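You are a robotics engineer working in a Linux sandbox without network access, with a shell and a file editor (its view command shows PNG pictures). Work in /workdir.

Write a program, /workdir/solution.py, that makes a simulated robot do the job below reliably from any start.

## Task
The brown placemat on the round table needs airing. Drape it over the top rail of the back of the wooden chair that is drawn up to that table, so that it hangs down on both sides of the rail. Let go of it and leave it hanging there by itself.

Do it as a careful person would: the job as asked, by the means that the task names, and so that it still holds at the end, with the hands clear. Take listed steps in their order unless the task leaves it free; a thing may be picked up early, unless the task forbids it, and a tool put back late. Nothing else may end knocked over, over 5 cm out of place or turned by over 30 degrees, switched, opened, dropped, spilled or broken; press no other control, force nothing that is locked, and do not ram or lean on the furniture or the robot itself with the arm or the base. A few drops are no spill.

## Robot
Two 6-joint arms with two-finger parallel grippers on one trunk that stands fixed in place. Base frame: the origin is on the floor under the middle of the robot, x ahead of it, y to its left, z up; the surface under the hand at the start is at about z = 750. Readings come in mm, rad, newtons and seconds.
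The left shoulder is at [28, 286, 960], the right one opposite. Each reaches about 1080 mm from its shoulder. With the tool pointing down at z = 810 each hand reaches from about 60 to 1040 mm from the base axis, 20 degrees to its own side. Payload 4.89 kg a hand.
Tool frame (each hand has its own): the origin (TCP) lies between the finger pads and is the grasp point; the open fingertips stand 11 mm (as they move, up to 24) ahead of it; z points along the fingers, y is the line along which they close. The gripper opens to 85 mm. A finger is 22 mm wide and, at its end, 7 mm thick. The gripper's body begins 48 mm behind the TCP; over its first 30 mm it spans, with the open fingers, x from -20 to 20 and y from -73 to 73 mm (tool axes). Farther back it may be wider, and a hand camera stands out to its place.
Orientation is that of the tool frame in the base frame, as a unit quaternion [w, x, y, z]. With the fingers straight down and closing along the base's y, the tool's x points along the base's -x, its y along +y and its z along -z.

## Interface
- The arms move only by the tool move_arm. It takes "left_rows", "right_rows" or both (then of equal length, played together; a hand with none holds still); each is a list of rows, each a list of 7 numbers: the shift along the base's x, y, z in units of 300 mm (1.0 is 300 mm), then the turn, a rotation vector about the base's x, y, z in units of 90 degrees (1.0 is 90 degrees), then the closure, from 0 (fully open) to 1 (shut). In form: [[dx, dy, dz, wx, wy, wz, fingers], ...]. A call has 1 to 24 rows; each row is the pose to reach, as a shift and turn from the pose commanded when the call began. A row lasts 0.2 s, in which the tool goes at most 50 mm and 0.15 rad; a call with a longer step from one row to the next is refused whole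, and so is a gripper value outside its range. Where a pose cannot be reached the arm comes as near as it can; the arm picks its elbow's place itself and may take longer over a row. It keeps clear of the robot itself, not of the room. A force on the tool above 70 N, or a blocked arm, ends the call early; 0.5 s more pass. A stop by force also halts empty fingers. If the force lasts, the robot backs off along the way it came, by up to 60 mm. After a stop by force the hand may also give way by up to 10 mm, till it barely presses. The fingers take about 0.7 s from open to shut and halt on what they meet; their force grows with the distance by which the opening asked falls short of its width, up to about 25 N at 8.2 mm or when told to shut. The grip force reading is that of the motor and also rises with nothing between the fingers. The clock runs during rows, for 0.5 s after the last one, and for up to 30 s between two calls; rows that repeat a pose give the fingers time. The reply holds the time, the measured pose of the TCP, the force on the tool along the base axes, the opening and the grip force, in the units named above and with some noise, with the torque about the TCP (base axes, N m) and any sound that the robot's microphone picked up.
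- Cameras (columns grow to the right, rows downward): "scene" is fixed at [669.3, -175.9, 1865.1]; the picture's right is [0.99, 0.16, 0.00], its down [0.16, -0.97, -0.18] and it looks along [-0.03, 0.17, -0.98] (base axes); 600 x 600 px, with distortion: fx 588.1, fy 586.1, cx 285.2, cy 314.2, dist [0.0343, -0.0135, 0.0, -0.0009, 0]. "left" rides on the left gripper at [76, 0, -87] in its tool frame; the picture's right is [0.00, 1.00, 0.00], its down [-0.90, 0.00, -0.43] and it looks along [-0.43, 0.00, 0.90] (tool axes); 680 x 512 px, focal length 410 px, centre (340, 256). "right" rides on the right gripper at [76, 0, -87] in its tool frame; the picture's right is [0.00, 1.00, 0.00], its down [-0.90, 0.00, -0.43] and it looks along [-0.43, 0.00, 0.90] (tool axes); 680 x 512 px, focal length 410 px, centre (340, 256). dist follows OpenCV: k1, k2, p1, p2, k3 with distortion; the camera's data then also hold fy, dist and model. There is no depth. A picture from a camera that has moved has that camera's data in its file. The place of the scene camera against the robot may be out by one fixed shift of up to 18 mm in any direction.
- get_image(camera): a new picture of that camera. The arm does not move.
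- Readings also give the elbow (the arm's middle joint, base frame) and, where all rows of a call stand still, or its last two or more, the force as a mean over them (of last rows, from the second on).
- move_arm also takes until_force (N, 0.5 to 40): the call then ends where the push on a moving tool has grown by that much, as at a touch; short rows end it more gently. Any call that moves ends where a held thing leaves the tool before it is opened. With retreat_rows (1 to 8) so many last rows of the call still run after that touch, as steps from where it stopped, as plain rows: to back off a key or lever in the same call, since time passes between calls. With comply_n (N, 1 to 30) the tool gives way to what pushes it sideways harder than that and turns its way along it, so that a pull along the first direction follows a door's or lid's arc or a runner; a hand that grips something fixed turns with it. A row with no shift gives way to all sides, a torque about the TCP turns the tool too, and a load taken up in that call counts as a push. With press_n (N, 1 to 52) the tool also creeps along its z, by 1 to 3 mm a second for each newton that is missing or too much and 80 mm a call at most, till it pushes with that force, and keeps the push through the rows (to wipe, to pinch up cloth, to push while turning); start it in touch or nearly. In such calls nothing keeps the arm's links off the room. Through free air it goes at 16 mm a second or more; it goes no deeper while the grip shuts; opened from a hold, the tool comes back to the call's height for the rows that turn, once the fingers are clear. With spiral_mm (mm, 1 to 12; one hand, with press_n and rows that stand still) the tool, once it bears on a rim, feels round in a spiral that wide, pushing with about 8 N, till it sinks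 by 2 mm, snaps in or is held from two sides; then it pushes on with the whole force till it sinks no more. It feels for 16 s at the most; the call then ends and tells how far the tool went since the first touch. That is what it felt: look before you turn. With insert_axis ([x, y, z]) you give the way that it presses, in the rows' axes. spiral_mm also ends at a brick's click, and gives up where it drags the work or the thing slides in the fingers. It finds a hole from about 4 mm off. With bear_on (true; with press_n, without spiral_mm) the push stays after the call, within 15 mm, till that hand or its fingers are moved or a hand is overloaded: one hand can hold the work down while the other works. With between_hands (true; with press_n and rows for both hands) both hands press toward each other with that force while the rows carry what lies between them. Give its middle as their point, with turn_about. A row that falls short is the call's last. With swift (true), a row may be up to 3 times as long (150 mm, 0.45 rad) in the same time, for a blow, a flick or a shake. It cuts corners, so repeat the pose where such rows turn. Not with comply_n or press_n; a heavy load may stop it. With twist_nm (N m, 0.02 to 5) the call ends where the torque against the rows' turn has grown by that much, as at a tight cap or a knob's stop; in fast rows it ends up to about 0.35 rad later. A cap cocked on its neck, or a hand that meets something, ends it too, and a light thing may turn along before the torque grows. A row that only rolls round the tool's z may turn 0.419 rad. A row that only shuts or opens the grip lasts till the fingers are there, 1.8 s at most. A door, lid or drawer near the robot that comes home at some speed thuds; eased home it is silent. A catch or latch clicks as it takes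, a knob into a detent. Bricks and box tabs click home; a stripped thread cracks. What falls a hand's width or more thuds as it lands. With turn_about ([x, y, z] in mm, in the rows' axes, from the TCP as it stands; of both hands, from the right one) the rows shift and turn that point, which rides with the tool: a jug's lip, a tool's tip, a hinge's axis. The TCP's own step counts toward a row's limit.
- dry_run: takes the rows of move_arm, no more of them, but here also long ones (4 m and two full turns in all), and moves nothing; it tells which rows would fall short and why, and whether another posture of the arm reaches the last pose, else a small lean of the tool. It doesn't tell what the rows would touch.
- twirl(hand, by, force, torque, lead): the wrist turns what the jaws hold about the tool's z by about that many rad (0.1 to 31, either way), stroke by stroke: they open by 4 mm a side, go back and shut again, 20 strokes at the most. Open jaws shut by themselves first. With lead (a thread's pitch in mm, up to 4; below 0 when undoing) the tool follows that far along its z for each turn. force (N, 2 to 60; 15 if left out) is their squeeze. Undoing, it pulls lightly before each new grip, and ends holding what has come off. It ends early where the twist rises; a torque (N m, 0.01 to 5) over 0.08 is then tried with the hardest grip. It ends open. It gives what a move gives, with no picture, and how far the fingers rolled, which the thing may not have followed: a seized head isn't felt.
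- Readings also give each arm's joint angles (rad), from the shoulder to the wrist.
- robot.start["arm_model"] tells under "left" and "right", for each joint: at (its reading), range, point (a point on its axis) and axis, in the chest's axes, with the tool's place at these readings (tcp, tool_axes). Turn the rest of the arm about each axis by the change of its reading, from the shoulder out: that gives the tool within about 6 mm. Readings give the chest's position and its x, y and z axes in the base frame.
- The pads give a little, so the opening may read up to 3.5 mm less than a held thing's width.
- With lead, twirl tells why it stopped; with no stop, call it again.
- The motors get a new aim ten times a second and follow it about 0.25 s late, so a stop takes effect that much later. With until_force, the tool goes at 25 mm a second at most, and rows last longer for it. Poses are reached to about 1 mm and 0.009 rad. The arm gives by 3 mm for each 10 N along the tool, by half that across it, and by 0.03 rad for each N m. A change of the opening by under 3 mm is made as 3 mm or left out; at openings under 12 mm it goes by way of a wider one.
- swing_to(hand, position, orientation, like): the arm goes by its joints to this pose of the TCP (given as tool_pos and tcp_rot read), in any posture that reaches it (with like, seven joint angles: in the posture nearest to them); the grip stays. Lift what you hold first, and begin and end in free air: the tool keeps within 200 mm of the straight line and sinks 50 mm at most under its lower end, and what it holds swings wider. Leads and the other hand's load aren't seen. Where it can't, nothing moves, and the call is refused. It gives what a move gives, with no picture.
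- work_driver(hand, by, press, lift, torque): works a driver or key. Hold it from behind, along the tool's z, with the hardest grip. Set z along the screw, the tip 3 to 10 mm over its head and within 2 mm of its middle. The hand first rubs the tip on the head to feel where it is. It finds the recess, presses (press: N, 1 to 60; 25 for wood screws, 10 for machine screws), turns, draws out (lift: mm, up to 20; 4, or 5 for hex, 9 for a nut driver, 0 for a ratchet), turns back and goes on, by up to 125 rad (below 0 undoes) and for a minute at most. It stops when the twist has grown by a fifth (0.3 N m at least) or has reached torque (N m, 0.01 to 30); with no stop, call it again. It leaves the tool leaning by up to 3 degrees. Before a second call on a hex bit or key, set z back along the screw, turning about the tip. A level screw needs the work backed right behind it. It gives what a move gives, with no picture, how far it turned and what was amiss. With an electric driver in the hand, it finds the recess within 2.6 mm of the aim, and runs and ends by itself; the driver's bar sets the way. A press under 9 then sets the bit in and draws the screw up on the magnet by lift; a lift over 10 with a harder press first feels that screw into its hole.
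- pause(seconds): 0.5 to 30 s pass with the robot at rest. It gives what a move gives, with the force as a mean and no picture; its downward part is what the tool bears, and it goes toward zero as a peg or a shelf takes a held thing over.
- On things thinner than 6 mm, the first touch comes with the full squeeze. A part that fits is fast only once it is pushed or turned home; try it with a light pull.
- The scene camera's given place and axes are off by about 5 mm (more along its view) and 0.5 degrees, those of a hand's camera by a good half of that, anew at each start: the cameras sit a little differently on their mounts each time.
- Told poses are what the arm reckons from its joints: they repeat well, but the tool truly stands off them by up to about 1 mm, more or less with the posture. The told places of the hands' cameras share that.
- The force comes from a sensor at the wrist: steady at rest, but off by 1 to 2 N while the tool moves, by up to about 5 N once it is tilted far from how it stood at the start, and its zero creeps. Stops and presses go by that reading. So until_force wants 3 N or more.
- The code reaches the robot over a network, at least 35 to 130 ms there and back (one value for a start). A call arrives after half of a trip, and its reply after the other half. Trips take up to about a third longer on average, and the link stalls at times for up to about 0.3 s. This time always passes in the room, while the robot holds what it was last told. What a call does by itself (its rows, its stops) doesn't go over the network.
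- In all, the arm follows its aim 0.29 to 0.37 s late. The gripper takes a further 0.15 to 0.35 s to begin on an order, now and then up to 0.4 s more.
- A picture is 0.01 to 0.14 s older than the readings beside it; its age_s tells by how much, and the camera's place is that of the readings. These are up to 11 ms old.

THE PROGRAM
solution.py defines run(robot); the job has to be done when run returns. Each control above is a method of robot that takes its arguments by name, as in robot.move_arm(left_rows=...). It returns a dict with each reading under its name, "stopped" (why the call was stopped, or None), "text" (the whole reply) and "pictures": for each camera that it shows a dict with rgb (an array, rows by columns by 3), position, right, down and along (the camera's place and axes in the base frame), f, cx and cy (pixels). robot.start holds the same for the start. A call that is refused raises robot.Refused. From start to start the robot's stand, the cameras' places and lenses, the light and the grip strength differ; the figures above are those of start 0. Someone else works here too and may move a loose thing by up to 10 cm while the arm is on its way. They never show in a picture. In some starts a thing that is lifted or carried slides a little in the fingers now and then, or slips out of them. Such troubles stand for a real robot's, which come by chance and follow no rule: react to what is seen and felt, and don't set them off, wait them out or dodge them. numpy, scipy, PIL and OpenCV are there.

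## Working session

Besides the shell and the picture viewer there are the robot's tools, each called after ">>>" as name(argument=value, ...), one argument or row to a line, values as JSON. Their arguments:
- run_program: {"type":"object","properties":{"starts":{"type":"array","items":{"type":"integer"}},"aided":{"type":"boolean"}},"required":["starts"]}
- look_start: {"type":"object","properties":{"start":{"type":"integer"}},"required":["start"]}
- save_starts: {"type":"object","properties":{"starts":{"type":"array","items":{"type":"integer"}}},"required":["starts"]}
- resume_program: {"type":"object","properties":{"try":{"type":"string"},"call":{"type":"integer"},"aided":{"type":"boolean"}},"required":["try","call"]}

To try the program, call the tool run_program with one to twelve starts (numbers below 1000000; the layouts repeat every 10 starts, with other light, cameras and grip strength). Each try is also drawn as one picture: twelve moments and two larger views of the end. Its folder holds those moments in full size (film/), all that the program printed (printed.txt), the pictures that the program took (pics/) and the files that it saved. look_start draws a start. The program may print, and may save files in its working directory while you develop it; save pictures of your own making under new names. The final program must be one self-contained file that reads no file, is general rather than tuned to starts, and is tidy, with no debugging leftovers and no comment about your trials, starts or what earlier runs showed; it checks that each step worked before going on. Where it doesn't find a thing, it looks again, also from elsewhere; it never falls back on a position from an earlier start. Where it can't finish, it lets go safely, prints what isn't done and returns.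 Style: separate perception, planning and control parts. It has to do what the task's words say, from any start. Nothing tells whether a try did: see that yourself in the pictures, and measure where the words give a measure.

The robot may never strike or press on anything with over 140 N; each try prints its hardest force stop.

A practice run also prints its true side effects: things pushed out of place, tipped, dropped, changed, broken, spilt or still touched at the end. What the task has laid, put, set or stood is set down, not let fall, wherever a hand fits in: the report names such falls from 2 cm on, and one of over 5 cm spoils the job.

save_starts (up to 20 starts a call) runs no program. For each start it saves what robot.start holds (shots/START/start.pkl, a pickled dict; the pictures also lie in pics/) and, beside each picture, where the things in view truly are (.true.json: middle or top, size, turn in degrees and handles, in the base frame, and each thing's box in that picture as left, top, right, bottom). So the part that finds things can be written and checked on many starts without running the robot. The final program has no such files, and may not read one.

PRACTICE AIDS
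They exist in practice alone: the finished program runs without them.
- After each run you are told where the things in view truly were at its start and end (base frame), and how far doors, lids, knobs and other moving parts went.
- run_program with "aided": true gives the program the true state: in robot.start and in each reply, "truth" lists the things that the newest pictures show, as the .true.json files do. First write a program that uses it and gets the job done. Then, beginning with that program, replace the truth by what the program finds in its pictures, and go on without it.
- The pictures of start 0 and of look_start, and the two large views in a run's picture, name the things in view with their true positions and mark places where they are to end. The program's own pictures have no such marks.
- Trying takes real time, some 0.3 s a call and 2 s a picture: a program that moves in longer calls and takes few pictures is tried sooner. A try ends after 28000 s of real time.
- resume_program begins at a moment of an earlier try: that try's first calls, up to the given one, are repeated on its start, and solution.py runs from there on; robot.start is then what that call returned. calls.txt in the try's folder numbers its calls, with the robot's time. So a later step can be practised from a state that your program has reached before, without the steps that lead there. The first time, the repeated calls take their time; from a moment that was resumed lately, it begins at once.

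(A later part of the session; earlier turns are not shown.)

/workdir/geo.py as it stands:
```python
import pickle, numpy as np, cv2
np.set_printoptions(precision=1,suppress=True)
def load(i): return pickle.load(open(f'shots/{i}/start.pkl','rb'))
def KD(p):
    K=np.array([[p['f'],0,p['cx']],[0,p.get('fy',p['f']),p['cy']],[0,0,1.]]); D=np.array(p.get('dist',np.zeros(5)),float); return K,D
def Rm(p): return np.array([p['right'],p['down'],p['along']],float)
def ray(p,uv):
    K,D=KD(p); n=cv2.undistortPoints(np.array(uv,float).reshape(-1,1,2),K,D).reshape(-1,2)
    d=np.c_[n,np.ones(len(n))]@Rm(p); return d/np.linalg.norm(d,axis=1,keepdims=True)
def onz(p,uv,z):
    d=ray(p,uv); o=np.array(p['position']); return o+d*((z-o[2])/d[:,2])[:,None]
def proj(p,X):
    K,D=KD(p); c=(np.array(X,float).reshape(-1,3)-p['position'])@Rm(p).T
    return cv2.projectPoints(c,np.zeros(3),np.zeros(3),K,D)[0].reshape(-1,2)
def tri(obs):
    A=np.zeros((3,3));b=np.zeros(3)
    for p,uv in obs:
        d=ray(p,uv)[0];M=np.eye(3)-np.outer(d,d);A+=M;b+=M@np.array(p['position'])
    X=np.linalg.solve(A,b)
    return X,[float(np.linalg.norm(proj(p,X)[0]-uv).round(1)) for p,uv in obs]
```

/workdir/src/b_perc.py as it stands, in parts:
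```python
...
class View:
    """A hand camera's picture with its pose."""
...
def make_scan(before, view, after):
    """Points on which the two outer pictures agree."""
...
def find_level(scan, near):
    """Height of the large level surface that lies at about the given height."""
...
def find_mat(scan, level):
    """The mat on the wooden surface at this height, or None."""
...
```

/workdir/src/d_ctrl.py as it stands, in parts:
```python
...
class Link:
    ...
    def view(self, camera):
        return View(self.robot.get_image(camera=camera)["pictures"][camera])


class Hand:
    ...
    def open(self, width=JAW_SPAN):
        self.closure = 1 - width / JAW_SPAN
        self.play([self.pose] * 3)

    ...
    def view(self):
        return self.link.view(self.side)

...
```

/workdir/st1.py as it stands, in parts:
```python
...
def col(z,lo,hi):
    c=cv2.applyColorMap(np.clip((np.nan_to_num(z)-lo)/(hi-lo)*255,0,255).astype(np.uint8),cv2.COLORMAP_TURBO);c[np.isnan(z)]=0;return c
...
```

View /workdir/runs/008_start27/film.png

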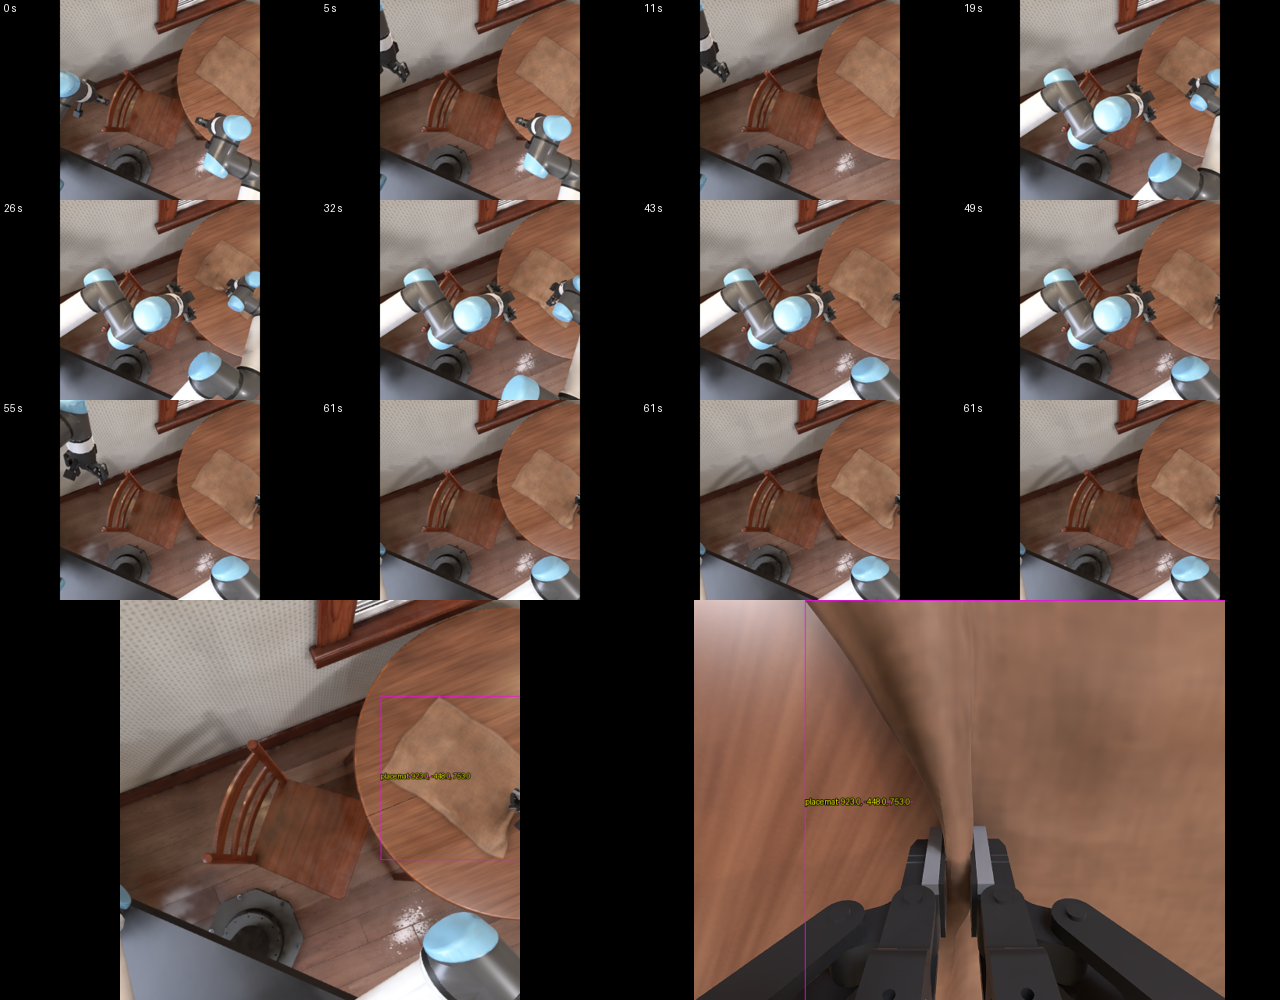

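```bash
cd /workdir; cat > tl.py <<'E'
import pickle,glob,sys,time
exec(''.join(open(f'/workdir/src/{n}.py').read() for n in ('a_head','b_perc','c_plan','d_ctrl')))
np.set_printoptions(precision=1,suppress=True,linewidth=200)
from st1 import col
from geo import proj
def V(run,k): return pickle.load(open(glob.glob(f'/workdir/runs/{run}/v{k:02d}_*.pkl')[0],'rb'))
def S(run,k): return make_scan(*[View(V(run,j)) for j in (k-1,k,k+1)])
def save(rows,s=.6,name='viz/a.jpg'): cv2.imwrite(name,cv2.resize(np.vstack([np.hstack(r) for r in rows]),None,fx=s,fy=s,interpolation=cv2.INTER_AREA))
def overlay(run,k,level=750):
    sc=S(run,k);lv=find_level(sc,level);m=find_mat(sc,lv);p=V(run,k);im=p['rgb'][...,::-1].copy()
    if m:
        cv2.polylines(im,[proj(p,m.outline).astype(np.int32)],True,(0,255,0),1);print(run,k,m.centre,round(m.length),round(m.width),m.whole,m.spread)
    return [im,col(sc.view.tone,-.55,-.1),col(sc.points[...,2],lv-50,lv+50)]
E
python3 - <<'E'
from tl import *
rows=[overlay('008_start30',5),overlay('008_start27',5),overlay('008_start30',9)]
for k in (14,17):
    sc=S('008_start23',k);rows.append([sc.view.rgb[...,::-1],col(sc.view.tone,-.8,0),col(sc.points[...,2],550,900)])
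save(rows,.6)
E
```

```text
008_start30 5 [1028.8 -403.2  749.6] 491 364 True False
008_start27 5 [1014.9 -450.5  746.8] 464 334 True True
008_start30 9 [ 887.2 -393.9  752.5] 445 305 False True
```

View /workdir/viz/a.jpg

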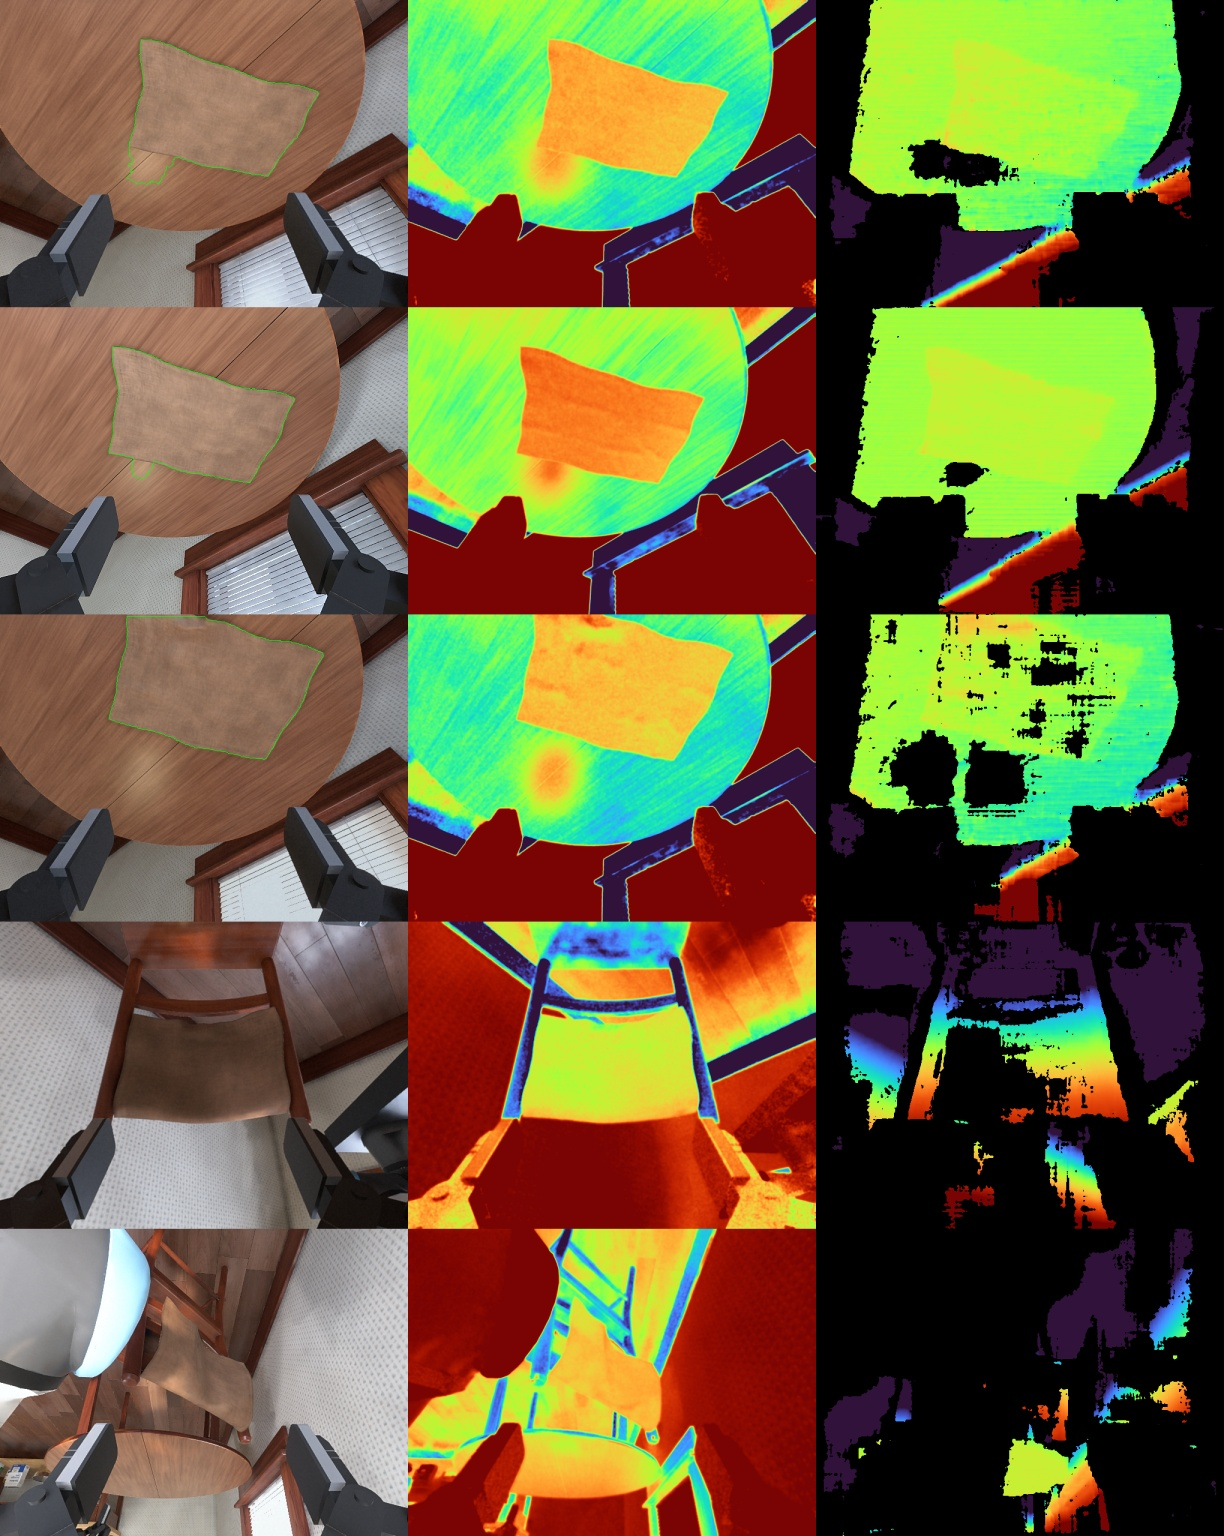

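```bash
cd /workdir && ls && cat build.sh && cat src/a_head.py && cat src/b_perc.py
```

```text
build.sh
exp1.py
exp2.py
exp3.py
exp4.py
geo.py
kin.py
lib0.py
mont.py
pics
runs
sheet.py
shots
solution.py
src
st1.py
st2.py
start0
t_p2.py
t_perc.py
tl.py
viz
#!/bin/bash
cd /workdir; cat src/a_head.py src/b_perc.py src/c_plan.py src/d_ctrl.py src/e_job.py "$@" > solution.py; python3 -c "import runpy,os;os.chdir('/tmp');runpy.run_path('/workdir/solution.py')"
"""Drape the placemat over the top rail of the chair's back.

One hand pinches the middle of a short edge of the mat, lifts it, lets the free
half down behind the rail and lays the held half down on the seat's side. The
other hand's camera measures the chair and checks the steps. Depth comes from
three pictures taken side by side. Lengths are in mm, in the base frame.
"""
from dataclasses import dataclass

import cv2
import numpy as np
from scipy.spatial.transform import Rotation

UP = np.array([0.0, 0.0, 1.0])
AHEAD = np.array([1.0, 0.0, 0.0])
TABLE_HEIGHT = 750.0        # nominal; the true height is measured
JAW_SPAN = 85.0
TIP_AHEAD = 24.0            # shut fingertips ahead of the TCP


class GiveUp(Exception):
    """The job cannot be carried on."""


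# =============================================================================
# Geometry
# =============================================================================

def unit(vector):
    vector = np.asarray(vector, float)
    return vector / np.linalg.norm(vector)


def flat(vector):
    return np.array([vector[0], vector[1], 0.0])


def turn(rotation_vector):
    return cv2.Rodrigues(np.asarray(rotation_vector, float))[0]


def turn_between(first, second):
    return Rotation.from_matrix(second @ first.T).as_rotvec()


def axes_from(z, y):
    """Axes (as columns) with the given z, and with y as near to the given as can be."""
    z = unit(z)
    y = unit(y - z * (y @ z))
    return np.column_stack([np.cross(y, z), y, z])


@dataclass
class Pose:
    point: np.ndarray
    axes: np.ndarray

    def shifted(self, shift):
        return Pose(self.point + shift, self.axes)

    def toward(self, other, share):
        return Pose(self.point + share * (other.point - self.point),
                    turn(share * turn_between(self.axes, other.axes)) @ self.axes)

    def gap(self, other):
        """Distance and angle to another pose."""
        return (np.linalg.norm(other.point - self.point),
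                np.linalg.norm(turn_between(self.axes, other.axes)))


# =============================================================================
# Perception
# =============================================================================

MAP_CELL = 2.0              # side of a cell in top-down maps
GREY_TONE = -0.13           # tones above this are not brown: fingers, walls, glare
WOOD_TONE = -0.52           # tones below this are the reddish wood of the chair


class View:
    """A hand camera's picture with its pose."""

    def __init__(self, picture):
        self.rgb = np.ascontiguousarray(picture["rgb"], np.uint8)
        self.position = np.asarray(picture["position"], float)
        self.axes = Rotation.from_matrix(np.column_stack(
            [picture["right"], picture["down"], picture["along"]])).as_matrix()
        self.lens = np.array([[picture["f"], 0, picture["cx"]],
                              [0, picture.get("fy", picture["f"]), picture["cy"]],
                              [0, 0, 1.0]])
        smooth = cv2.GaussianBlur(self.rgb.astype(np.float32), (0, 0), 1.2) + 2
        # Green over red hardly changes with shade, and is higher on cloth than on wood.
        self.tone = np.log(smooth[..., 1] / smooth[..., 0])

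    def sample(self, layer, points):
        """A layer's values where a 2-D array of points shows; NaN outside the picture."""
        local = (points - self.position) @ self.axes @ self.lens.T
        pixels = (local[..., :2] / np.maximum(local[..., 2:], 1.0)).astype(np.float32)
        return cv2.remap(layer.astype(np.float32), pixels, None, cv2.INTER_LINEAR,
                         borderMode=cv2.BORDER_CONSTANT, borderValue=np.nan)


@dataclass
class Scan:
    """A picture with a point in space for each pixel (NaN where none was found)."""
    view: View
    points: np.ndarray


@dataclass
class Mat:
    outline: np.ndarray     # closed line round the cloth
    centre: np.ndarray
    along: np.ndarray       # direction of the long sides
    length: float
    width: float
    whole: bool             # no part is out of view
    spread: bool            # lies flat and open

    @property
    def across(self):
        return np.cross(self.along, UP)

    def edge(self, outward):
        """Where the line from the centre in this direction leaves the cloth."""
        offsets = self.outline - self.centre
        on_line = np.abs(offsets @ np.cross(outward, UP)) < 12
        reach = offsets[on_line] @ outward
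        return self.centre + outward * np.median(reach[reach > reach.max() - 15])


@dataclass
class Rail:
    top: np.ndarray         # middle of the rail's upper edge
    behind: np.ndarray      # level direction away from the seat
    length: float           # over the posts
    bow: float              # how far the ends lie nearer to the seat than the middle
    post_top: float
    seat: np.ndarray        # middle of the seat

    @property
    def along(self):
        return np.cross(self.behind, UP)

    def local(self, points):
        """Points as (along the rail, behind its curve, above its top)."""
        offsets = points - self.top
        along = offsets @ self.along
        behind = offsets @ self.behind + self.bow * (2 * along / self.length) ** 2
        return along, behind, offsets[..., 2]


def disc(diameter):
    return cv2.getStructuringElement(cv2.MORPH_ELLIPSE, (diameter, diameter))


def outlines(mask):
    return cv2.findContours(mask.astype(np.uint8), cv2.RETR_EXTERNAL, cv2.CHAIN_APPROX_NONE)[0]


def filled(outline, shape):
    return cv2.drawContours(np.zeros(shape, np.uint8), [outline], -1, 1, cv2.FILLED)


def inverse_depth(view, other, disparities=112):
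    """Stereo match against a picture taken a step to the left or right."""
    to_view = view.lens @ view.axes.T @ other.axes @ np.linalg.inv(other.lens)
    pair = [view.rgb, cv2.warpPerspective(other.rgb, to_view, view.tone.shape[::-1])]
    step = (other.position - view.position) @ view.axes[:, 0]
    order = 1 if step > 0 else -1
    pair = [cv2.copyMakeBorder(cv2.GaussianBlur(rgb, (0, 0), 0.8)[:, ::order].copy(),
                               0, 0, disparities, 0, cv2.BORDER_CONSTANT) for rgb in pair]
    matcher = cv2.StereoSGBM_create(0, disparities, 5, P1=600, P2=3600, disp12MaxDiff=1,
                                    uniquenessRatio=8, speckleWindowSize=60, speckleRange=1,
                                    mode=cv2.STEREO_SGBM_MODE_HH4)
    disparity = matcher.compute(*pair)[:, disparities:][:, ::order] / 16.0
    return np.where(disparity > 6, disparity, np.nan) / (view.lens[0, 0] * abs(step))


def make_scan(before, view, after):
    """Points on which the two outer pictures agree."""
    first, second = inverse_depth(view, before), inverse_depth(view, after)
    pixel = 2 / (view.lens[0, 0] * np.linalg.norm(after.position - before.position))
    depth = np.where(np.abs(first - second) < 2.5 * pixel, 2 / (first + second), np.nan)
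    rows, columns = np.indices(depth.shape)
    rays = np.dstack([columns, rows, np.ones_like(rows)]) @ np.linalg.inv(view.lens).T
    return Scan(view, view.position + (rays * depth[..., None]) @ view.axes.T)


def find_level(scan, near):
    """Height of the large level surface that lies at about the given height."""
    heights = scan.points[..., 2]
    heights = heights[np.abs(heights - near) < 50]
    if heights.size < 5000:
        return None
    counts, edges = np.histogram(heights, np.arange(near - 50, near + 51, 4))
    return float(np.median(heights[np.abs(heights - edges[counts.argmax()] - 2) < 10]))


def sharpest_patch(tone, seen):
    """Mask of the pale patch with the sharpest rim in a top-down map, or None."""
    inner = cv2.erode(seen.astype(np.uint8), disc(7))
    slope = np.hypot(*np.gradient(cv2.GaussianBlur(tone, (0, 0), 1.0))) * inner
    best, best_score = None, 0.0
    for threshold in np.arange(WOOD_TONE, GREY_TONE, 0.01):
        patches = (seen & (tone > threshold)).astype(np.uint8)
        for outline in outlines(cv2.morphologyEx(patches, cv2.MORPH_OPEN, disc(7))):
            area = cv2.contourArea(outline) * MAP_CELL ** 2
            if not 120 ** 2 < area < 550 ** 2:
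                continue
            sharpness = np.minimum(slope[outline[:, 0, 1], outline[:, 0, 0]], 0.03).mean()
            if sharpness > 0.008 and sharpness * area ** 0.2 > best_score:
                best, best_score = outline, sharpness * area ** 0.2
    if best is None:
        return None

    # Glare on the wood has a soft rim, so flooding from outside takes it away.
    patch = filled(best, tone.shape)
    depth = cv2.distanceTransform(patch, cv2.DIST_L2, 5)
    seeds = 2 * (depth > 0.55 * depth.max()) + ((cv2.dilate(patch, disc(9)) == 0) | ~seen)
    shades = np.clip((tone - WOOD_TONE) * 600, 0, 255).astype(np.uint8)
    flooded = cv2.watershed(cv2.merge([shades] * 3), np.minimum(seeds, 2).astype(np.int32)) == 2
    flooded = cv2.morphologyEx(flooded.astype(np.uint8), cv2.MORPH_OPEN, disc(5))
    return filled(max(outlines(flooded), key=cv2.contourArea), tone.shape) > 0


def find_mat(scan, level):
    """The mat on the wooden surface at this height, or None."""
    heights = scan.points[..., 2] - level
    on_top = (heights > -20) & (heights < 120) & (scan.view.tone < GREY_TONE)
    on_top = cv2.morphologyEx(on_top.astype(np.uint8), cv2.MORPH_CLOSE, disc(15))
    if not on_top.any():
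        return None
    surface = filled(max(outlines(on_top), key=cv2.contourArea), on_top.shape) > 0
    known = scan.points[surface & np.isfinite(heights) & (np.abs(heights) < 120)]
    if len(known) < 2000:
        return None
    low, high = np.percentile(known, [0.1, 99.9], axis=0)
    x, y = np.meshgrid(*(np.arange(low[k] - 30, high[k] + 30, MAP_CELL) for k in (0, 1)))
    grid = np.dstack([x, y, np.full_like(x, level)])
    tone = np.nan_to_num(scan.view.sample(scan.view.tone, grid))
    seen = (scan.view.sample(surface, grid) > 0.5) & (tone < GREY_TONE)
    patch = sharpest_patch(tone, seen)
    if patch is None:
        return None

    centre = grid[patch].mean(axis=0)
    spreads, directions = np.linalg.eigh(np.cov(grid[patch][:, :2].T))
    sides = np.sqrt(12 * spreads)
    rectangle = (np.abs((grid - centre)[..., :2] @ directions) < sides / 2).all(axis=-1)
    squareness = (patch & rectangle).sum() / (patch | rectangle).sum()
    raised = (scan.view.sample(heights, grid)[patch] > 25).mean()
    columns, rows = outlines(patch)[0][:, 0].T
    at_border = cv2.erode(seen.astype(np.uint8), disc(7))[rows, columns] == 0
    return Mat(grid[rows, columns], centre, flat(directions[:, 1]), sides[1], sides[0],
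               whole=at_border.mean() < 0.02, spread=squareness > 0.87 and raised < 0.03)


def lies_in_place(view, mat, margin=12.0):
    """Whether the picture shows the mat's edge along its outline, on all sides in view."""
    points = mat.outline[::4]
    tangents = np.roll(points, -3, axis=0) - np.roll(points, 3, axis=0)
    normals = np.cross(tangents, UP)
    normals *= np.sign(np.sum(normals * (points - mat.centre)))
    normals *= margin / np.maximum(np.linalg.norm(normals, axis=1, keepdims=True), 1e-6)
    inside, outside = view.sample(view.tone, np.array([points - normals, points + normals]))
    visible = (inside < GREY_TONE) & (outside < GREY_TONE)
    return visible.mean() > 0.4 and (inside - outside > 0.04)[visible].mean() > 0.75


def fit_rail(points, lower_points):
    """A rail through a cluster of points, if it is thin and level and has a seat below."""
    middle = flat(points.mean(axis=0))
    along = flat(np.linalg.eigh(np.cov(points[:, :2].T))[1][:, 1])
    behind = np.cross(UP, along)
    offsets = lower_points - middle
    seat = lower_points[(np.abs(offsets @ along) < 220) & (np.abs(offsets @ behind) < 480)]
    if len(seat) < 1500:
        return None
    seat = seat[np.abs(seat[:, 2] - np.median(seat[:, 2])) < 25]
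    if len(seat) < 1500:
        return None
    if (np.median(seat, axis=0) - middle) @ behind > 0:
        along, behind = -along, -behind

    s, n, z = (points - middle) @ along, (points - middle) @ behind, points[:, 2]
    first, last = np.percentile(s, [0.3, 99.7])
    centre, length = (first + last) / 2, last - first
    if not 200 < length < 600:
        return None
    between_posts = np.abs(s - centre) < 0.38 * length
    if between_posts.sum() < 200:
        return None
    top = np.percentile(z[between_posts], 70)
    ridge = between_posts & (np.abs(z - top) < 15)
    curve = np.polyfit(s[ridge] - centre, n[ridge], 2)
    if ridge.sum() < 0.4 * between_posts.sum() or np.std(n[ridge] - np.polyval(curve, s[ridge] - centre)) > 14:
        return None
    seat_low, seat_high = np.percentile(seat[(seat - middle) @ behind < 0], [2, 98], axis=0)
    return Rail(top=middle + centre * along + curve[2] * behind + top * UP,
                behind=unit(behind - curve[1] * along), length=length,
                bow=-curve[0] * (length / 2) ** 2, post_top=np.percentile(z, 99.5),
                seat=(seat_low + seat_high) / 2)


def find_rail(scan):
    """The top rail of a chair's back, seen from above."""
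    heights = scan.points[..., 2]
    brown = scan.view.tone < GREY_TONE
    lower_points = scan.points[brown & (heights > 350) & (heights < 560)]
    points = scan.points[brown & (heights > TABLE_HEIGHT + 40) & (heights < 1100)]
    if len(points) < 300:
        return None
    cells = ((points[:, :2] - points[:, :2].min(axis=0)) / 10).astype(int)
    counts = np.zeros(cells.max(axis=0) + 1, int)
    np.add.at(counts, tuple(cells.T), 1)
    _, labels = cv2.connectedComponents(cv2.dilate((counts > 5).astype(np.uint8), disc(5)))
    labels = labels[tuple(cells.T)] * (counts[tuple(cells.T)] > 5)
    sizes = np.bincount(labels)
    for label in np.argsort(-sizes):
        if label and sizes[label] > 300:
            rail = fit_rail(points[labels == label], lower_points)
            if rail:
                return rail
    return None


def hang_length(scan, rail, side):
    """How far cloth reaches down from the rail on its seat's side (-1) or behind it (+1)."""
    tone = scan.view.tone
    along, behind, above = rail.local(scan.points[(tone > WOOD_TONE) & (tone < GREY_TONE)])
    near = (np.abs(along) < rail.length / 2) & (np.abs(behind) < 120) & (above < 0)
    lean = 0.2 * -above if side < 0 else 0.0
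    near &= side * behind + 12 > 0.5 * lean - 0.1 * -above * (side > 0)
    cells = np.unique(np.column_stack([-above[near], along[near]]) // 10, axis=0)
    widths = 10 * np.bincount(cells[:, 0].astype(int), minlength=50)
    bare = np.convolve(widths, np.ones(3) / 3, "same") < 60
    return 10.0 * (2 + bare[2:].argmax())


def rail_unmoved(earlier, later, rail):
    """Whether the chair's wood shows at the same pixels in two pictures from one place."""
    along, above = np.meshgrid(np.linspace(-0.6, 0.6, 120) * rail.length, np.arange(-150, 50, 3))
    points = rail.top + along[..., None] * rail.along + above[..., None] * UP
    first, second = (view.sample(view.tone, points) for view in (earlier, later))
    both = np.isfinite(first) & np.isfinite(second)
    return both.any() and np.corrcoef(first[both], second[both])[0, 1] > 0.75
```

```bash
cd /workdir && cat src/c_plan.py && cat src/d_ctrl.py
```

```text
# =============================================================================
# Planning
# =============================================================================

PINCH_OPENING = 72.0
PINCH_GAP = 8.0             # the outer finger comes down this far beside the cloth


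class ArmModel:
    """Kinematics of one arm."""

    def __init__(self, start, side):
        model = start["arm_model"][side]
        chest, chest_axes = np.array(start["chest position"]), np.array(start["chest axes"])
        self.rest = np.array(model["at"])
        self.limits = np.array(model["range"]).T
        self.points = chest + np.array(model["point"]) @ chest_axes
        self.axes = np.array(model["axis"]) @ chest_axes
        self.tool = Pose(chest + np.array(model["tcp"]) @ chest_axes,
                         (np.array(model["tool_axes"]) @ chest_axes).T)
        self.base = flat(self.points[0])

    def forward(self, angles):
        """The tool's pose, and each joint's point and axis."""
        rotation, shift = np.eye(3), np.zeros(3)
        points, axes = [], []
        for point, axis, change in zip(self.points, self.axes, angles - self.rest):
            points.append(rotation @ point + shift)
            axes.append(rotation @ axis)
            rotation = rotation @ turn(axis * change)
            shift = points[-1] - rotation @ point
        return (Pose(rotation @ self.tool.point + shift, rotation @ self.tool.axes),
                np.array(points), np.array(axes))

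    def solve(self, pose):
        """Joint angles for a pose in the arm's starting posture, or None."""
        angles = self.rest.copy()
        for _ in range(80):
            tool, points, axes = self.forward(angles)
            error = np.append(pose.point - tool.point, 300 * turn_between(tool.axes, pose.axes))
            if np.linalg.norm(error) < 0.5:
                return angles
            jacobian = np.vstack([np.cross(axes, tool.point - points).T, 300 * axes.T])
            step = jacobian.T @ np.linalg.solve(jacobian @ jacobian.T + 100 * np.eye(6), error)
            angles = np.clip(angles + step * min(1, 0.25 / np.abs(step).max()), *self.limits)
        return None

    def reaches(self, pose, lowest_wrist=0.0):
        """Whether the pose is reached with a bent elbow and the wrist not locked or low."""
        angles = self.solve(pose)
        return (angles is not None and angles[3] > 0.2 and np.sin(angles[5]) > 0.3
                and self.forward(angles)[1][3:6, 2].min() > lowest_wrist)


@dataclass
class Pinch:
    pose: Pose              # TCP at the height of the cloth
    to_middle: float        # cloth between the fingertips and the mat's middle
    to_end: float           # cloth between the fingertips and the free end


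def pinch_at(arm, mat, outward):
    """A pinch that turns up the mat's edge on the given side."""
    edge = mat.edge(outward)
    point = edge - outward * (PINCH_OPENING / 2 - PINCH_GAP)
    sideways = np.cross(UP, point - arm.base)
    axes = axes_from(-UP, outward if outward @ sideways > 0 else -outward)
    span = np.linalg.norm(mat.edge(-outward) - edge)
    taken = PINCH_OPENING - PINCH_GAP
    return Pinch(Pose(point, axes), span / 2 - taken, span - taken)


def nearer_pinch(arm, mat, direction):
    pinches = [pinch_at(arm, mat, sign * direction) for sign in (1, -1)]
    return min(pinches, key=lambda pinch: np.linalg.norm(flat(pinch.pose.point) - arm.base))


def can_pinch(arm, pinch):
    return arm.reaches(pinch.pose.shifted(60 * UP))


def plan_pull(arm, mat):
    """A pinch on the nearer long side, and the shift that brings a short side into reach."""
    wanted, pinch = nearer_pinch(arm, mat, mat.along), nearer_pinch(arm, mat, mat.across)
    if not can_pinch(arm, pinch):
        raise GiveUp("the placemat lies out of reach")
    way = unit(flat(pinch.pose.point - mat.centre))
    for distance in range(60, 300, 20):
        if arm.reaches(wanted.pose.shifted(way * (distance - 30) + 60 * UP)):
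            return pinch, way * distance
    raise GiveUp("the placemat cannot be drawn into reach")


@dataclass
class Drape:
    """The tool's way, in stretches."""
    lift: list              # off the table to above the seat
    cross: list             # over the rail
    lower: list             # free half down behind the rail, held half over it
    lay: list               # held half down to the chair's back


def plan_drape(arm, pinch, mat, rail, table_level):
    """The way of a hand that holds the mat by this pinch.

    The tool leans toward the rail's far side as much as the reach needs. Once
    the free half hangs behind the rail, the fingertips circle the rail at the
    distance that leaves the mat's middle on top of it.
    """
    facing = np.sign(pinch.pose.axes[:, 1] @ rail.behind) or 1.0

    def leaning(tip, degrees):
        sine, cosine = np.sin(np.radians(degrees)), np.cos(np.radians(degrees))
        axes = axes_from(sine * rail.behind - cosine * UP, facing * (cosine * rail.behind + sine * UP))
        return Pose(tip - TIP_AHEAD * axes[:, 2], axes)

    def first_reached(tips, degrees):
        for tip in tips:
            for lean in sorted(range(0, 95, 5), key=lambda lean: abs(lean - degrees)):
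                if arm.reaches(leaning(tip, lean), table_level + 85):
                    return leaning(tip, lean)
        raise GiveUp("the chair's back lies out of reach")

    def around_rail(degrees):
        angle = np.radians(degrees)
        return rail.top + pinch.to_middle * (np.cos(angle) * UP - np.sin(angle) * rail.behind)

    high = (rail.post_top + pinch.to_end + 55) * UP
    peeled = pinch.pose.shifted(100 * UP + 25 * unit(flat(arm.base - pinch.pose.point)))
    toward_seat = [flat(mat.centre + share * (rail.seat - mat.centre)) + (table_level + pinch.to_end) * UP
                   for share in np.arange(0.5, 1.01, 0.1)]
    return Drape(
        lift=[peeled, first_reached(toward_seat, 25),
              first_reached([flat(rail.top) - 230 * rail.behind + high], 45)],
        cross=[first_reached([flat(rail.top) + past * rail.behind + high for past in (65, 45, 25)], 70)],
        lower=[first_reached([around_rail(0) + 40 * rail.behind + 10 * UP], 55)]
        + [first_reached([around_rail(degrees)], 55 - degrees / 7.5) for degrees in range(0, 121, 20)],
        lay=[first_reached([around_rail(degrees)], 35) for degrees in (133, 146)])


def watch_point(arm, rail):
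    """Where the free hand's camera sees the back of the chair from behind, out of the way."""
    side = rail.along * np.sign((arm.base - rail.top) @ rail.along)
    return rail.top + 330 * side + 310 * rail.behind + 290 * UP


# =============================================================================
# Control
# =============================================================================

ROW_TIME = 0.2
MOST_ROWS = 22
EMPTY_WIDTH = 1.5           # shut jaws read less than this with nothing between them


class Link:
    """The robot and its newest readings."""

    def __init__(self, robot):
        self.robot = robot
        self.readings = robot.start

    def move(self, **arguments):
        self.readings = self.robot.move_arm(**arguments)
        return self.readings["stopped"]

    def pause(self, seconds):
        self.readings = self.robot.pause(seconds=seconds)

    def view(self, camera):
        return View(self.robot.get_image(camera=camera)["pictures"][camera])


class Hand:
    """One arm with its gripper and camera."""

    def __init__(self, link, side):
        self.link, self.side = link, side
        self.arm = ArmModel(link.robot.start, side)
        self.closure = 0.0
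        camera, tool = View(link.robot.start["pictures"][side]), self.pose
        self.mount = Pose((camera.position - tool.point) @ tool.axes, tool.axes.T @ camera.axes)

    @property
    def pose(self):
        w, x, y, z = self.link.readings[f"{self.side}_tcp_rot"]
        return Pose(np.array(self.link.readings[f"{self.side}_tool_pos"], float),
                    Rotation.from_quat([x, y, z, w]).as_matrix())

    @property
    def holds(self):
        return self.closure == 1.0 and self.link.readings[f"{self.side}_width"] > EMPTY_WIDTH

    def play(self, poses, **options):
        """One call through these poses; gives why it was stopped, or None."""
        now = self.pose
        rows = [[*((pose.point - now.point) / 300).tolist(),
                 *(turn_between(now.axes, pose.axes) / (np.pi / 2)).tolist(), self.closure]
                for pose in poses]
        return self.link.move(**{f"{self.side}_rows": rows}, **options)

    def follow(self, way, speed=220.0, **options):
        """Go through the poses with a soft start and end; gives why it was stopped, or None."""
        way = list(way)
        while way:
            knots = [self.pose] + way
            gaps = np.array([a.gap(b) for a, b in zip(knots, knots[1:])])
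            steps = np.maximum(gaps[:, 0] / (speed * ROW_TIME), gaps[:, 1] / 0.13)
            marks = np.append(0, np.cumsum(steps + 1e-6))
            calls = int(np.ceil(marks[-1] / (MOST_ROWS - 2)))
            span = marks[-1] / calls
            count = int(np.ceil(span)) + 2
            weights = np.minimum(np.minimum(np.arange(1, count + 1), np.arange(count, 0, -1)), 3)
            poses = []
            for mark in span * np.cumsum(weights) / weights.sum():
                k = min(np.searchsorted(marks, mark) - 1, len(way) - 1)
                poses.append(knots[k].toward(knots[k + 1], (mark - marks[k]) / (marks[k + 1] - marks[k])))
            stopped = self.play(poses, **options)
            if stopped:
                return stopped
            if self.pose.gap(poses[-1])[0] > 25:
                return "the arm fell short"
            way = way[k:] if calls > 1 else []
        return None

    def go(self, *way, **options):
        """Move through free air."""
        stopped = self.follow(way, **options)
        if stopped:
            raise GiveUp(f"the {self.side} hand could not go on ({stopped})")

    def open(self, width=JAW_SPAN):
        self.closure = 1 - width / JAW_SPAN
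        self.play([self.pose] * 3)

    def pinch(self):
        """Shut the jaws while they bear on the cloth; tells whether they hold some."""
        self.closure = 1.0
        self.play([self.pose] * 5, press_n=8)
        return self.holds

    def aiming(self, position, target, heading=None):
        """The tool's pose that points the camera from a position at a target."""
        heading = flat(target - position) if heading is None else heading
        axes = axes_from(target - position, heading + UP) @ self.mount.axes.T
        return Pose(position - axes @ self.mount.point, axes)

    def view(self):
        return self.link.view(self.side)

    def scan(self, position, target, heading=None):
        middle = self.aiming(position, target, heading)
        step = middle.axes @ self.mount.axes[:, 0] * 0.14 * np.linalg.norm(target - position)
        if step @ (middle.point - self.pose.point) < 0:
            step = -step
        views = []
        for offset in (-step, 0 * step, step):
            self.go(middle.shifted(offset))
            views.append(self.view())
        return make_scan(*views)
```

```bash
cd /workdir && cat src/e_job.py && cat src/z_dev.py && cat tl.py && cat t_perc.py && ls runs runs/008* | head -60
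```

```text
# =============================================================================
# The job
# =============================================================================

class Job:
    def __init__(self, robot):
        self.link = Link(robot)
        self.worker, self.watcher = Hand(self.link, "right"), Hand(self.link, "left")
        self.table_level = TABLE_HEIGHT
        self.mat = self.rail = None

    def look_for_mat(self):
        hand = self.worker
        position = hand.arm.base + 580 * AHEAD + 1350 * UP
        target = hand.arm.base + 1060 * AHEAD + TABLE_HEIGHT * UP
        scan = hand.scan(position, target)
        self.table_level = find_level(scan, TABLE_HEIGHT)
        self.mat = find_mat(scan, self.table_level)
        note("mat", self.mat.centre, self.mat.length, self.mat.width, self.mat.whole, self.mat.spread)

    def look_for_rail(self):
        hand = self.watcher
        if self.rail is None:
            target = hand.arm.base * 0.5 + 500 * AHEAD + 850 * UP
            self.rail = find_rail(hand.scan(target + 470 * UP, target, AHEAD))
        else:
            target = self.rail.top - 50 * self.rail.behind
            self.rail = find_rail(hand.scan(target + 470 * UP, target, self.rail.along))
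        note("rail", self.rail)

    def take_hold(self, pinch):
        hand = self.worker
        hand.closure = 1 - PINCH_OPENING / JAW_SPAN
        hand.go(pinch.pose.shifted(200 * UP + 100 * unit(flat(hand.arm.base - pinch.pose.point))),
                pinch.pose.shifted(50 * UP))
        hand.follow([pinch.pose.shifted(-15 * UP)], until_force=4)
        note("in place", lies_in_place(self.watcher.view(), self.mat))
        return hand.pinch()

    def do(self):
        self.look_for_rail()
        self.look_for_mat()
        self.watcher.go(self.watcher.aiming(flat(self.rail.seat) + 1250 * UP, self.mat.centre + 150 * unit(flat(self.mat.centre - self.rail.seat))))
        pinch = nearer_pinch(self.worker.arm, self.mat, self.mat.along)
        if not can_pinch(self.worker.arm, pinch):
            pull, shift = plan_pull(self.worker.arm, self.mat)
            note("pull", shift)
            self.take_hold(pull)
            self.worker.go(self.worker.pose.shifted(8 * UP), self.worker.pose.shifted(8 * UP + shift), speed=100)
            self.worker.open()
            self.worker.go(self.worker.pose.shifted(120 * UP))
            self.look_for_mat()
            pinch = nearer_pinch(self.worker.arm, self.mat, self.mat.along)
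        note("pinch", pinch.pose.point, pinch.to_middle, pinch.to_end, self.take_hold(pinch))
        self.look_for_rail()
        rail = self.rail
        self.watcher.go(self.watcher.aiming(watch_point(self.watcher.arm, rail), rail.top - 60 * UP))
        before = self.watcher.view()
        drape = plan_drape(self.worker.arm, pinch, self.mat, rail, self.table_level)
        self.worker.go(*drape.lift, speed=180)
        note("unmoved", rail_unmoved(before, self.watcher.view(), rail))
        self.worker.go(*drape.cross, speed=130)
        self.worker.go(*drape.lower, speed=150)
        note("lay", self.worker.follow(drape.lay, until_force=6), self.worker.holds)
        self.worker.open(42)
        pose = self.worker.pose
        self.worker.go(pose.shifted(-130 * pose.axes[:, 2]))
        self.worker.closure = 0.0
        front = self.worker.scan(rail.top - 400 * rail.behind + 220 * UP, rail.top - 90 * UP)
        back = self.watcher.scan(watch_point(self.watcher.arm, rail), rail.top - 60 * UP)
        note("hang", hang_length(front, rail, -1), hang_length(back, rail, 1))


def run(robot):
    try:
        Job(robot).do()
    except GiveUp as reason:
        print("Not done:", reason)
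        robot.pause(seconds=1.5)
        for c in ("left", "right", "scene"):
            robot.get_image(camera=c)


# ---- development only
import pickle as _pk
np.set_printoptions(precision=1, suppress=True, linewidth=200)
_log = open("log.txt", "w")
def note(*a):
    print(*[round(x, 1) if isinstance(x, float) else x for x in a], file=_log, flush=True)
_move, _n = Link.move, [0]
def _logged_move(self, **k):
    s = _move(self, **k); r = self.readings
    h = "left" if "left_rows" in k else "right"
    note("  ", r["time_s"], h, len(k[h + "_rows"]), r[h + "_tool_pos"], "F", r[h + "_ft_force"], "w", r[h + "_width"], "q", r[h + "_joint angles"], s or "", [l for l in r["text"].split("\n") if "sound" in l or "heard" in l] or "")
    return s
Link.move = _logged_move
def _view(self, camera):
    r = self.robot.get_image(camera=camera); p = r["pictures"][camera]
    _n[0] += 1
    _pk.dump(dict(p, truth=r.get("truth")), open(f"v{_n[0]:02d}_{camera}.pkl", "wb"))
    note("   view", _n[0], camera, [(t["centre"], t.get("own_corners")) for t in r.get("truth") or []] or "")
    return View(p)
Link.view = _view
import pickle,glob,sys,time
exec(''.join(open(f'/workdir/src/{n}.py').read() for n in ('a_head','b_perc','c_plan','d_ctrl')))
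np.set_printoptions(precision=1,suppress=True,linewidth=200)
from st1 import col
from geo import proj
def V(run,k): return pickle.load(open(glob.glob(f'/workdir/runs/{run}/v{k:02d}_*.pkl')[0],'rb'))
def S(run,k): return make_scan(*[View(V(run,j)) for j in (k-1,k,k+1)])
def save(rows,s=.6,name='viz/a.jpg'): cv2.imwrite(name,cv2.resize(np.vstack([np.hstack(r) for r in rows]),None,fx=s,fy=s,interpolation=cv2.INTER_AREA))
def overlay(run,k,level=750):
    sc=S(run,k);lv=find_level(sc,level);m=find_mat(sc,lv);p=V(run,k);im=p['rgb'][...,::-1].copy()
    if m:
        cv2.polylines(im,[proj(p,m.outline).astype(np.int32)],True,(0,255,0),1);print(run,k,m.centre,round(m.length),round(m.width),m.whole,m.spread)
    return [im,col(sc.view.tone,-.55,-.1),col(sc.points[...,2],lv-50,lv+50)]
import pickle,glob,sys,time
exec(open('src/a_head.py').read()+open('src/b_perc.py').read())
np.set_printoptions(precision=1,suppress=True,linewidth=200)
def L(i,n): return pickle.load(open(f'runs/007_start{i}/p_{n}.pkl','rb'))
for i in range(1,11):
    t=time.time()
    P=[L(i,f'm{k}') for k in range(3)];T=P[1]['truth'][0];C=np.array(T['own_corners']);off=np.array(T['centre'])-[1011,-373,752]
    sc=make_scan(*map(View,P));lv=find_level(sc,750);m=find_mat(sc,lv)
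    u=unit(flat((C[2]+C[3]-C[0]-C[1])));a=m.along*np.sign(m.along@u)
    print(i,round(lv),m.centre-C.mean(0),round(np.degrees(np.cross(u,a)[2]),1),round(m.length),round(m.width),m.whole,m.spread,'edge',m.edge(-a)-(C[0]+C[1])/2,lies_in_place(View(L(i,'h0')),m),lies_in_place(View(P[0]),m),end=' | ')
    r=find_rail(make_scan(*[View(L(i,f'c{k}')) for k in range(3)]))
    print(r.top-off,round(np.degrees(np.arctan2(-r.behind[0],r.behind[1])),1),round(r.length),round(r.bow),round(r.post_top),r.seat-off,round(time.time()-t,1))
runs:
002_start8
003_start0
004_start0
005_start0
006_start0
007_start1
007_start10
007_start2
007_start3
007_start4
007_start5
007_start6
007_start7
007_start8
007_start9
008_start20
008_start21
008_start22
008_start23
008_start24
008_start25
008_start26
008_start27
008_start28
008_start29
008_start30
008_start31

runs/008_start20:
calls.txt
film
film.png
log.txt
pics
printed.txt
solution.py
v01_left.pkl
v02_left.pkl
v03_left.pkl
v04_right.pkl
v05_right.pkl
v06_right.pkl
v07_left.pkl
v08_left.pkl
v09_left.pkl
v10_left.pkl
v11_left.pkl
v12_left.pkl
v13_right.pkl
v14_right.pkl
v15_right.pkl
v16_left.pkl
v17_left.pkl
v18_left.pkl

runs/008_start21:
calls.txt
film
film.png
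```

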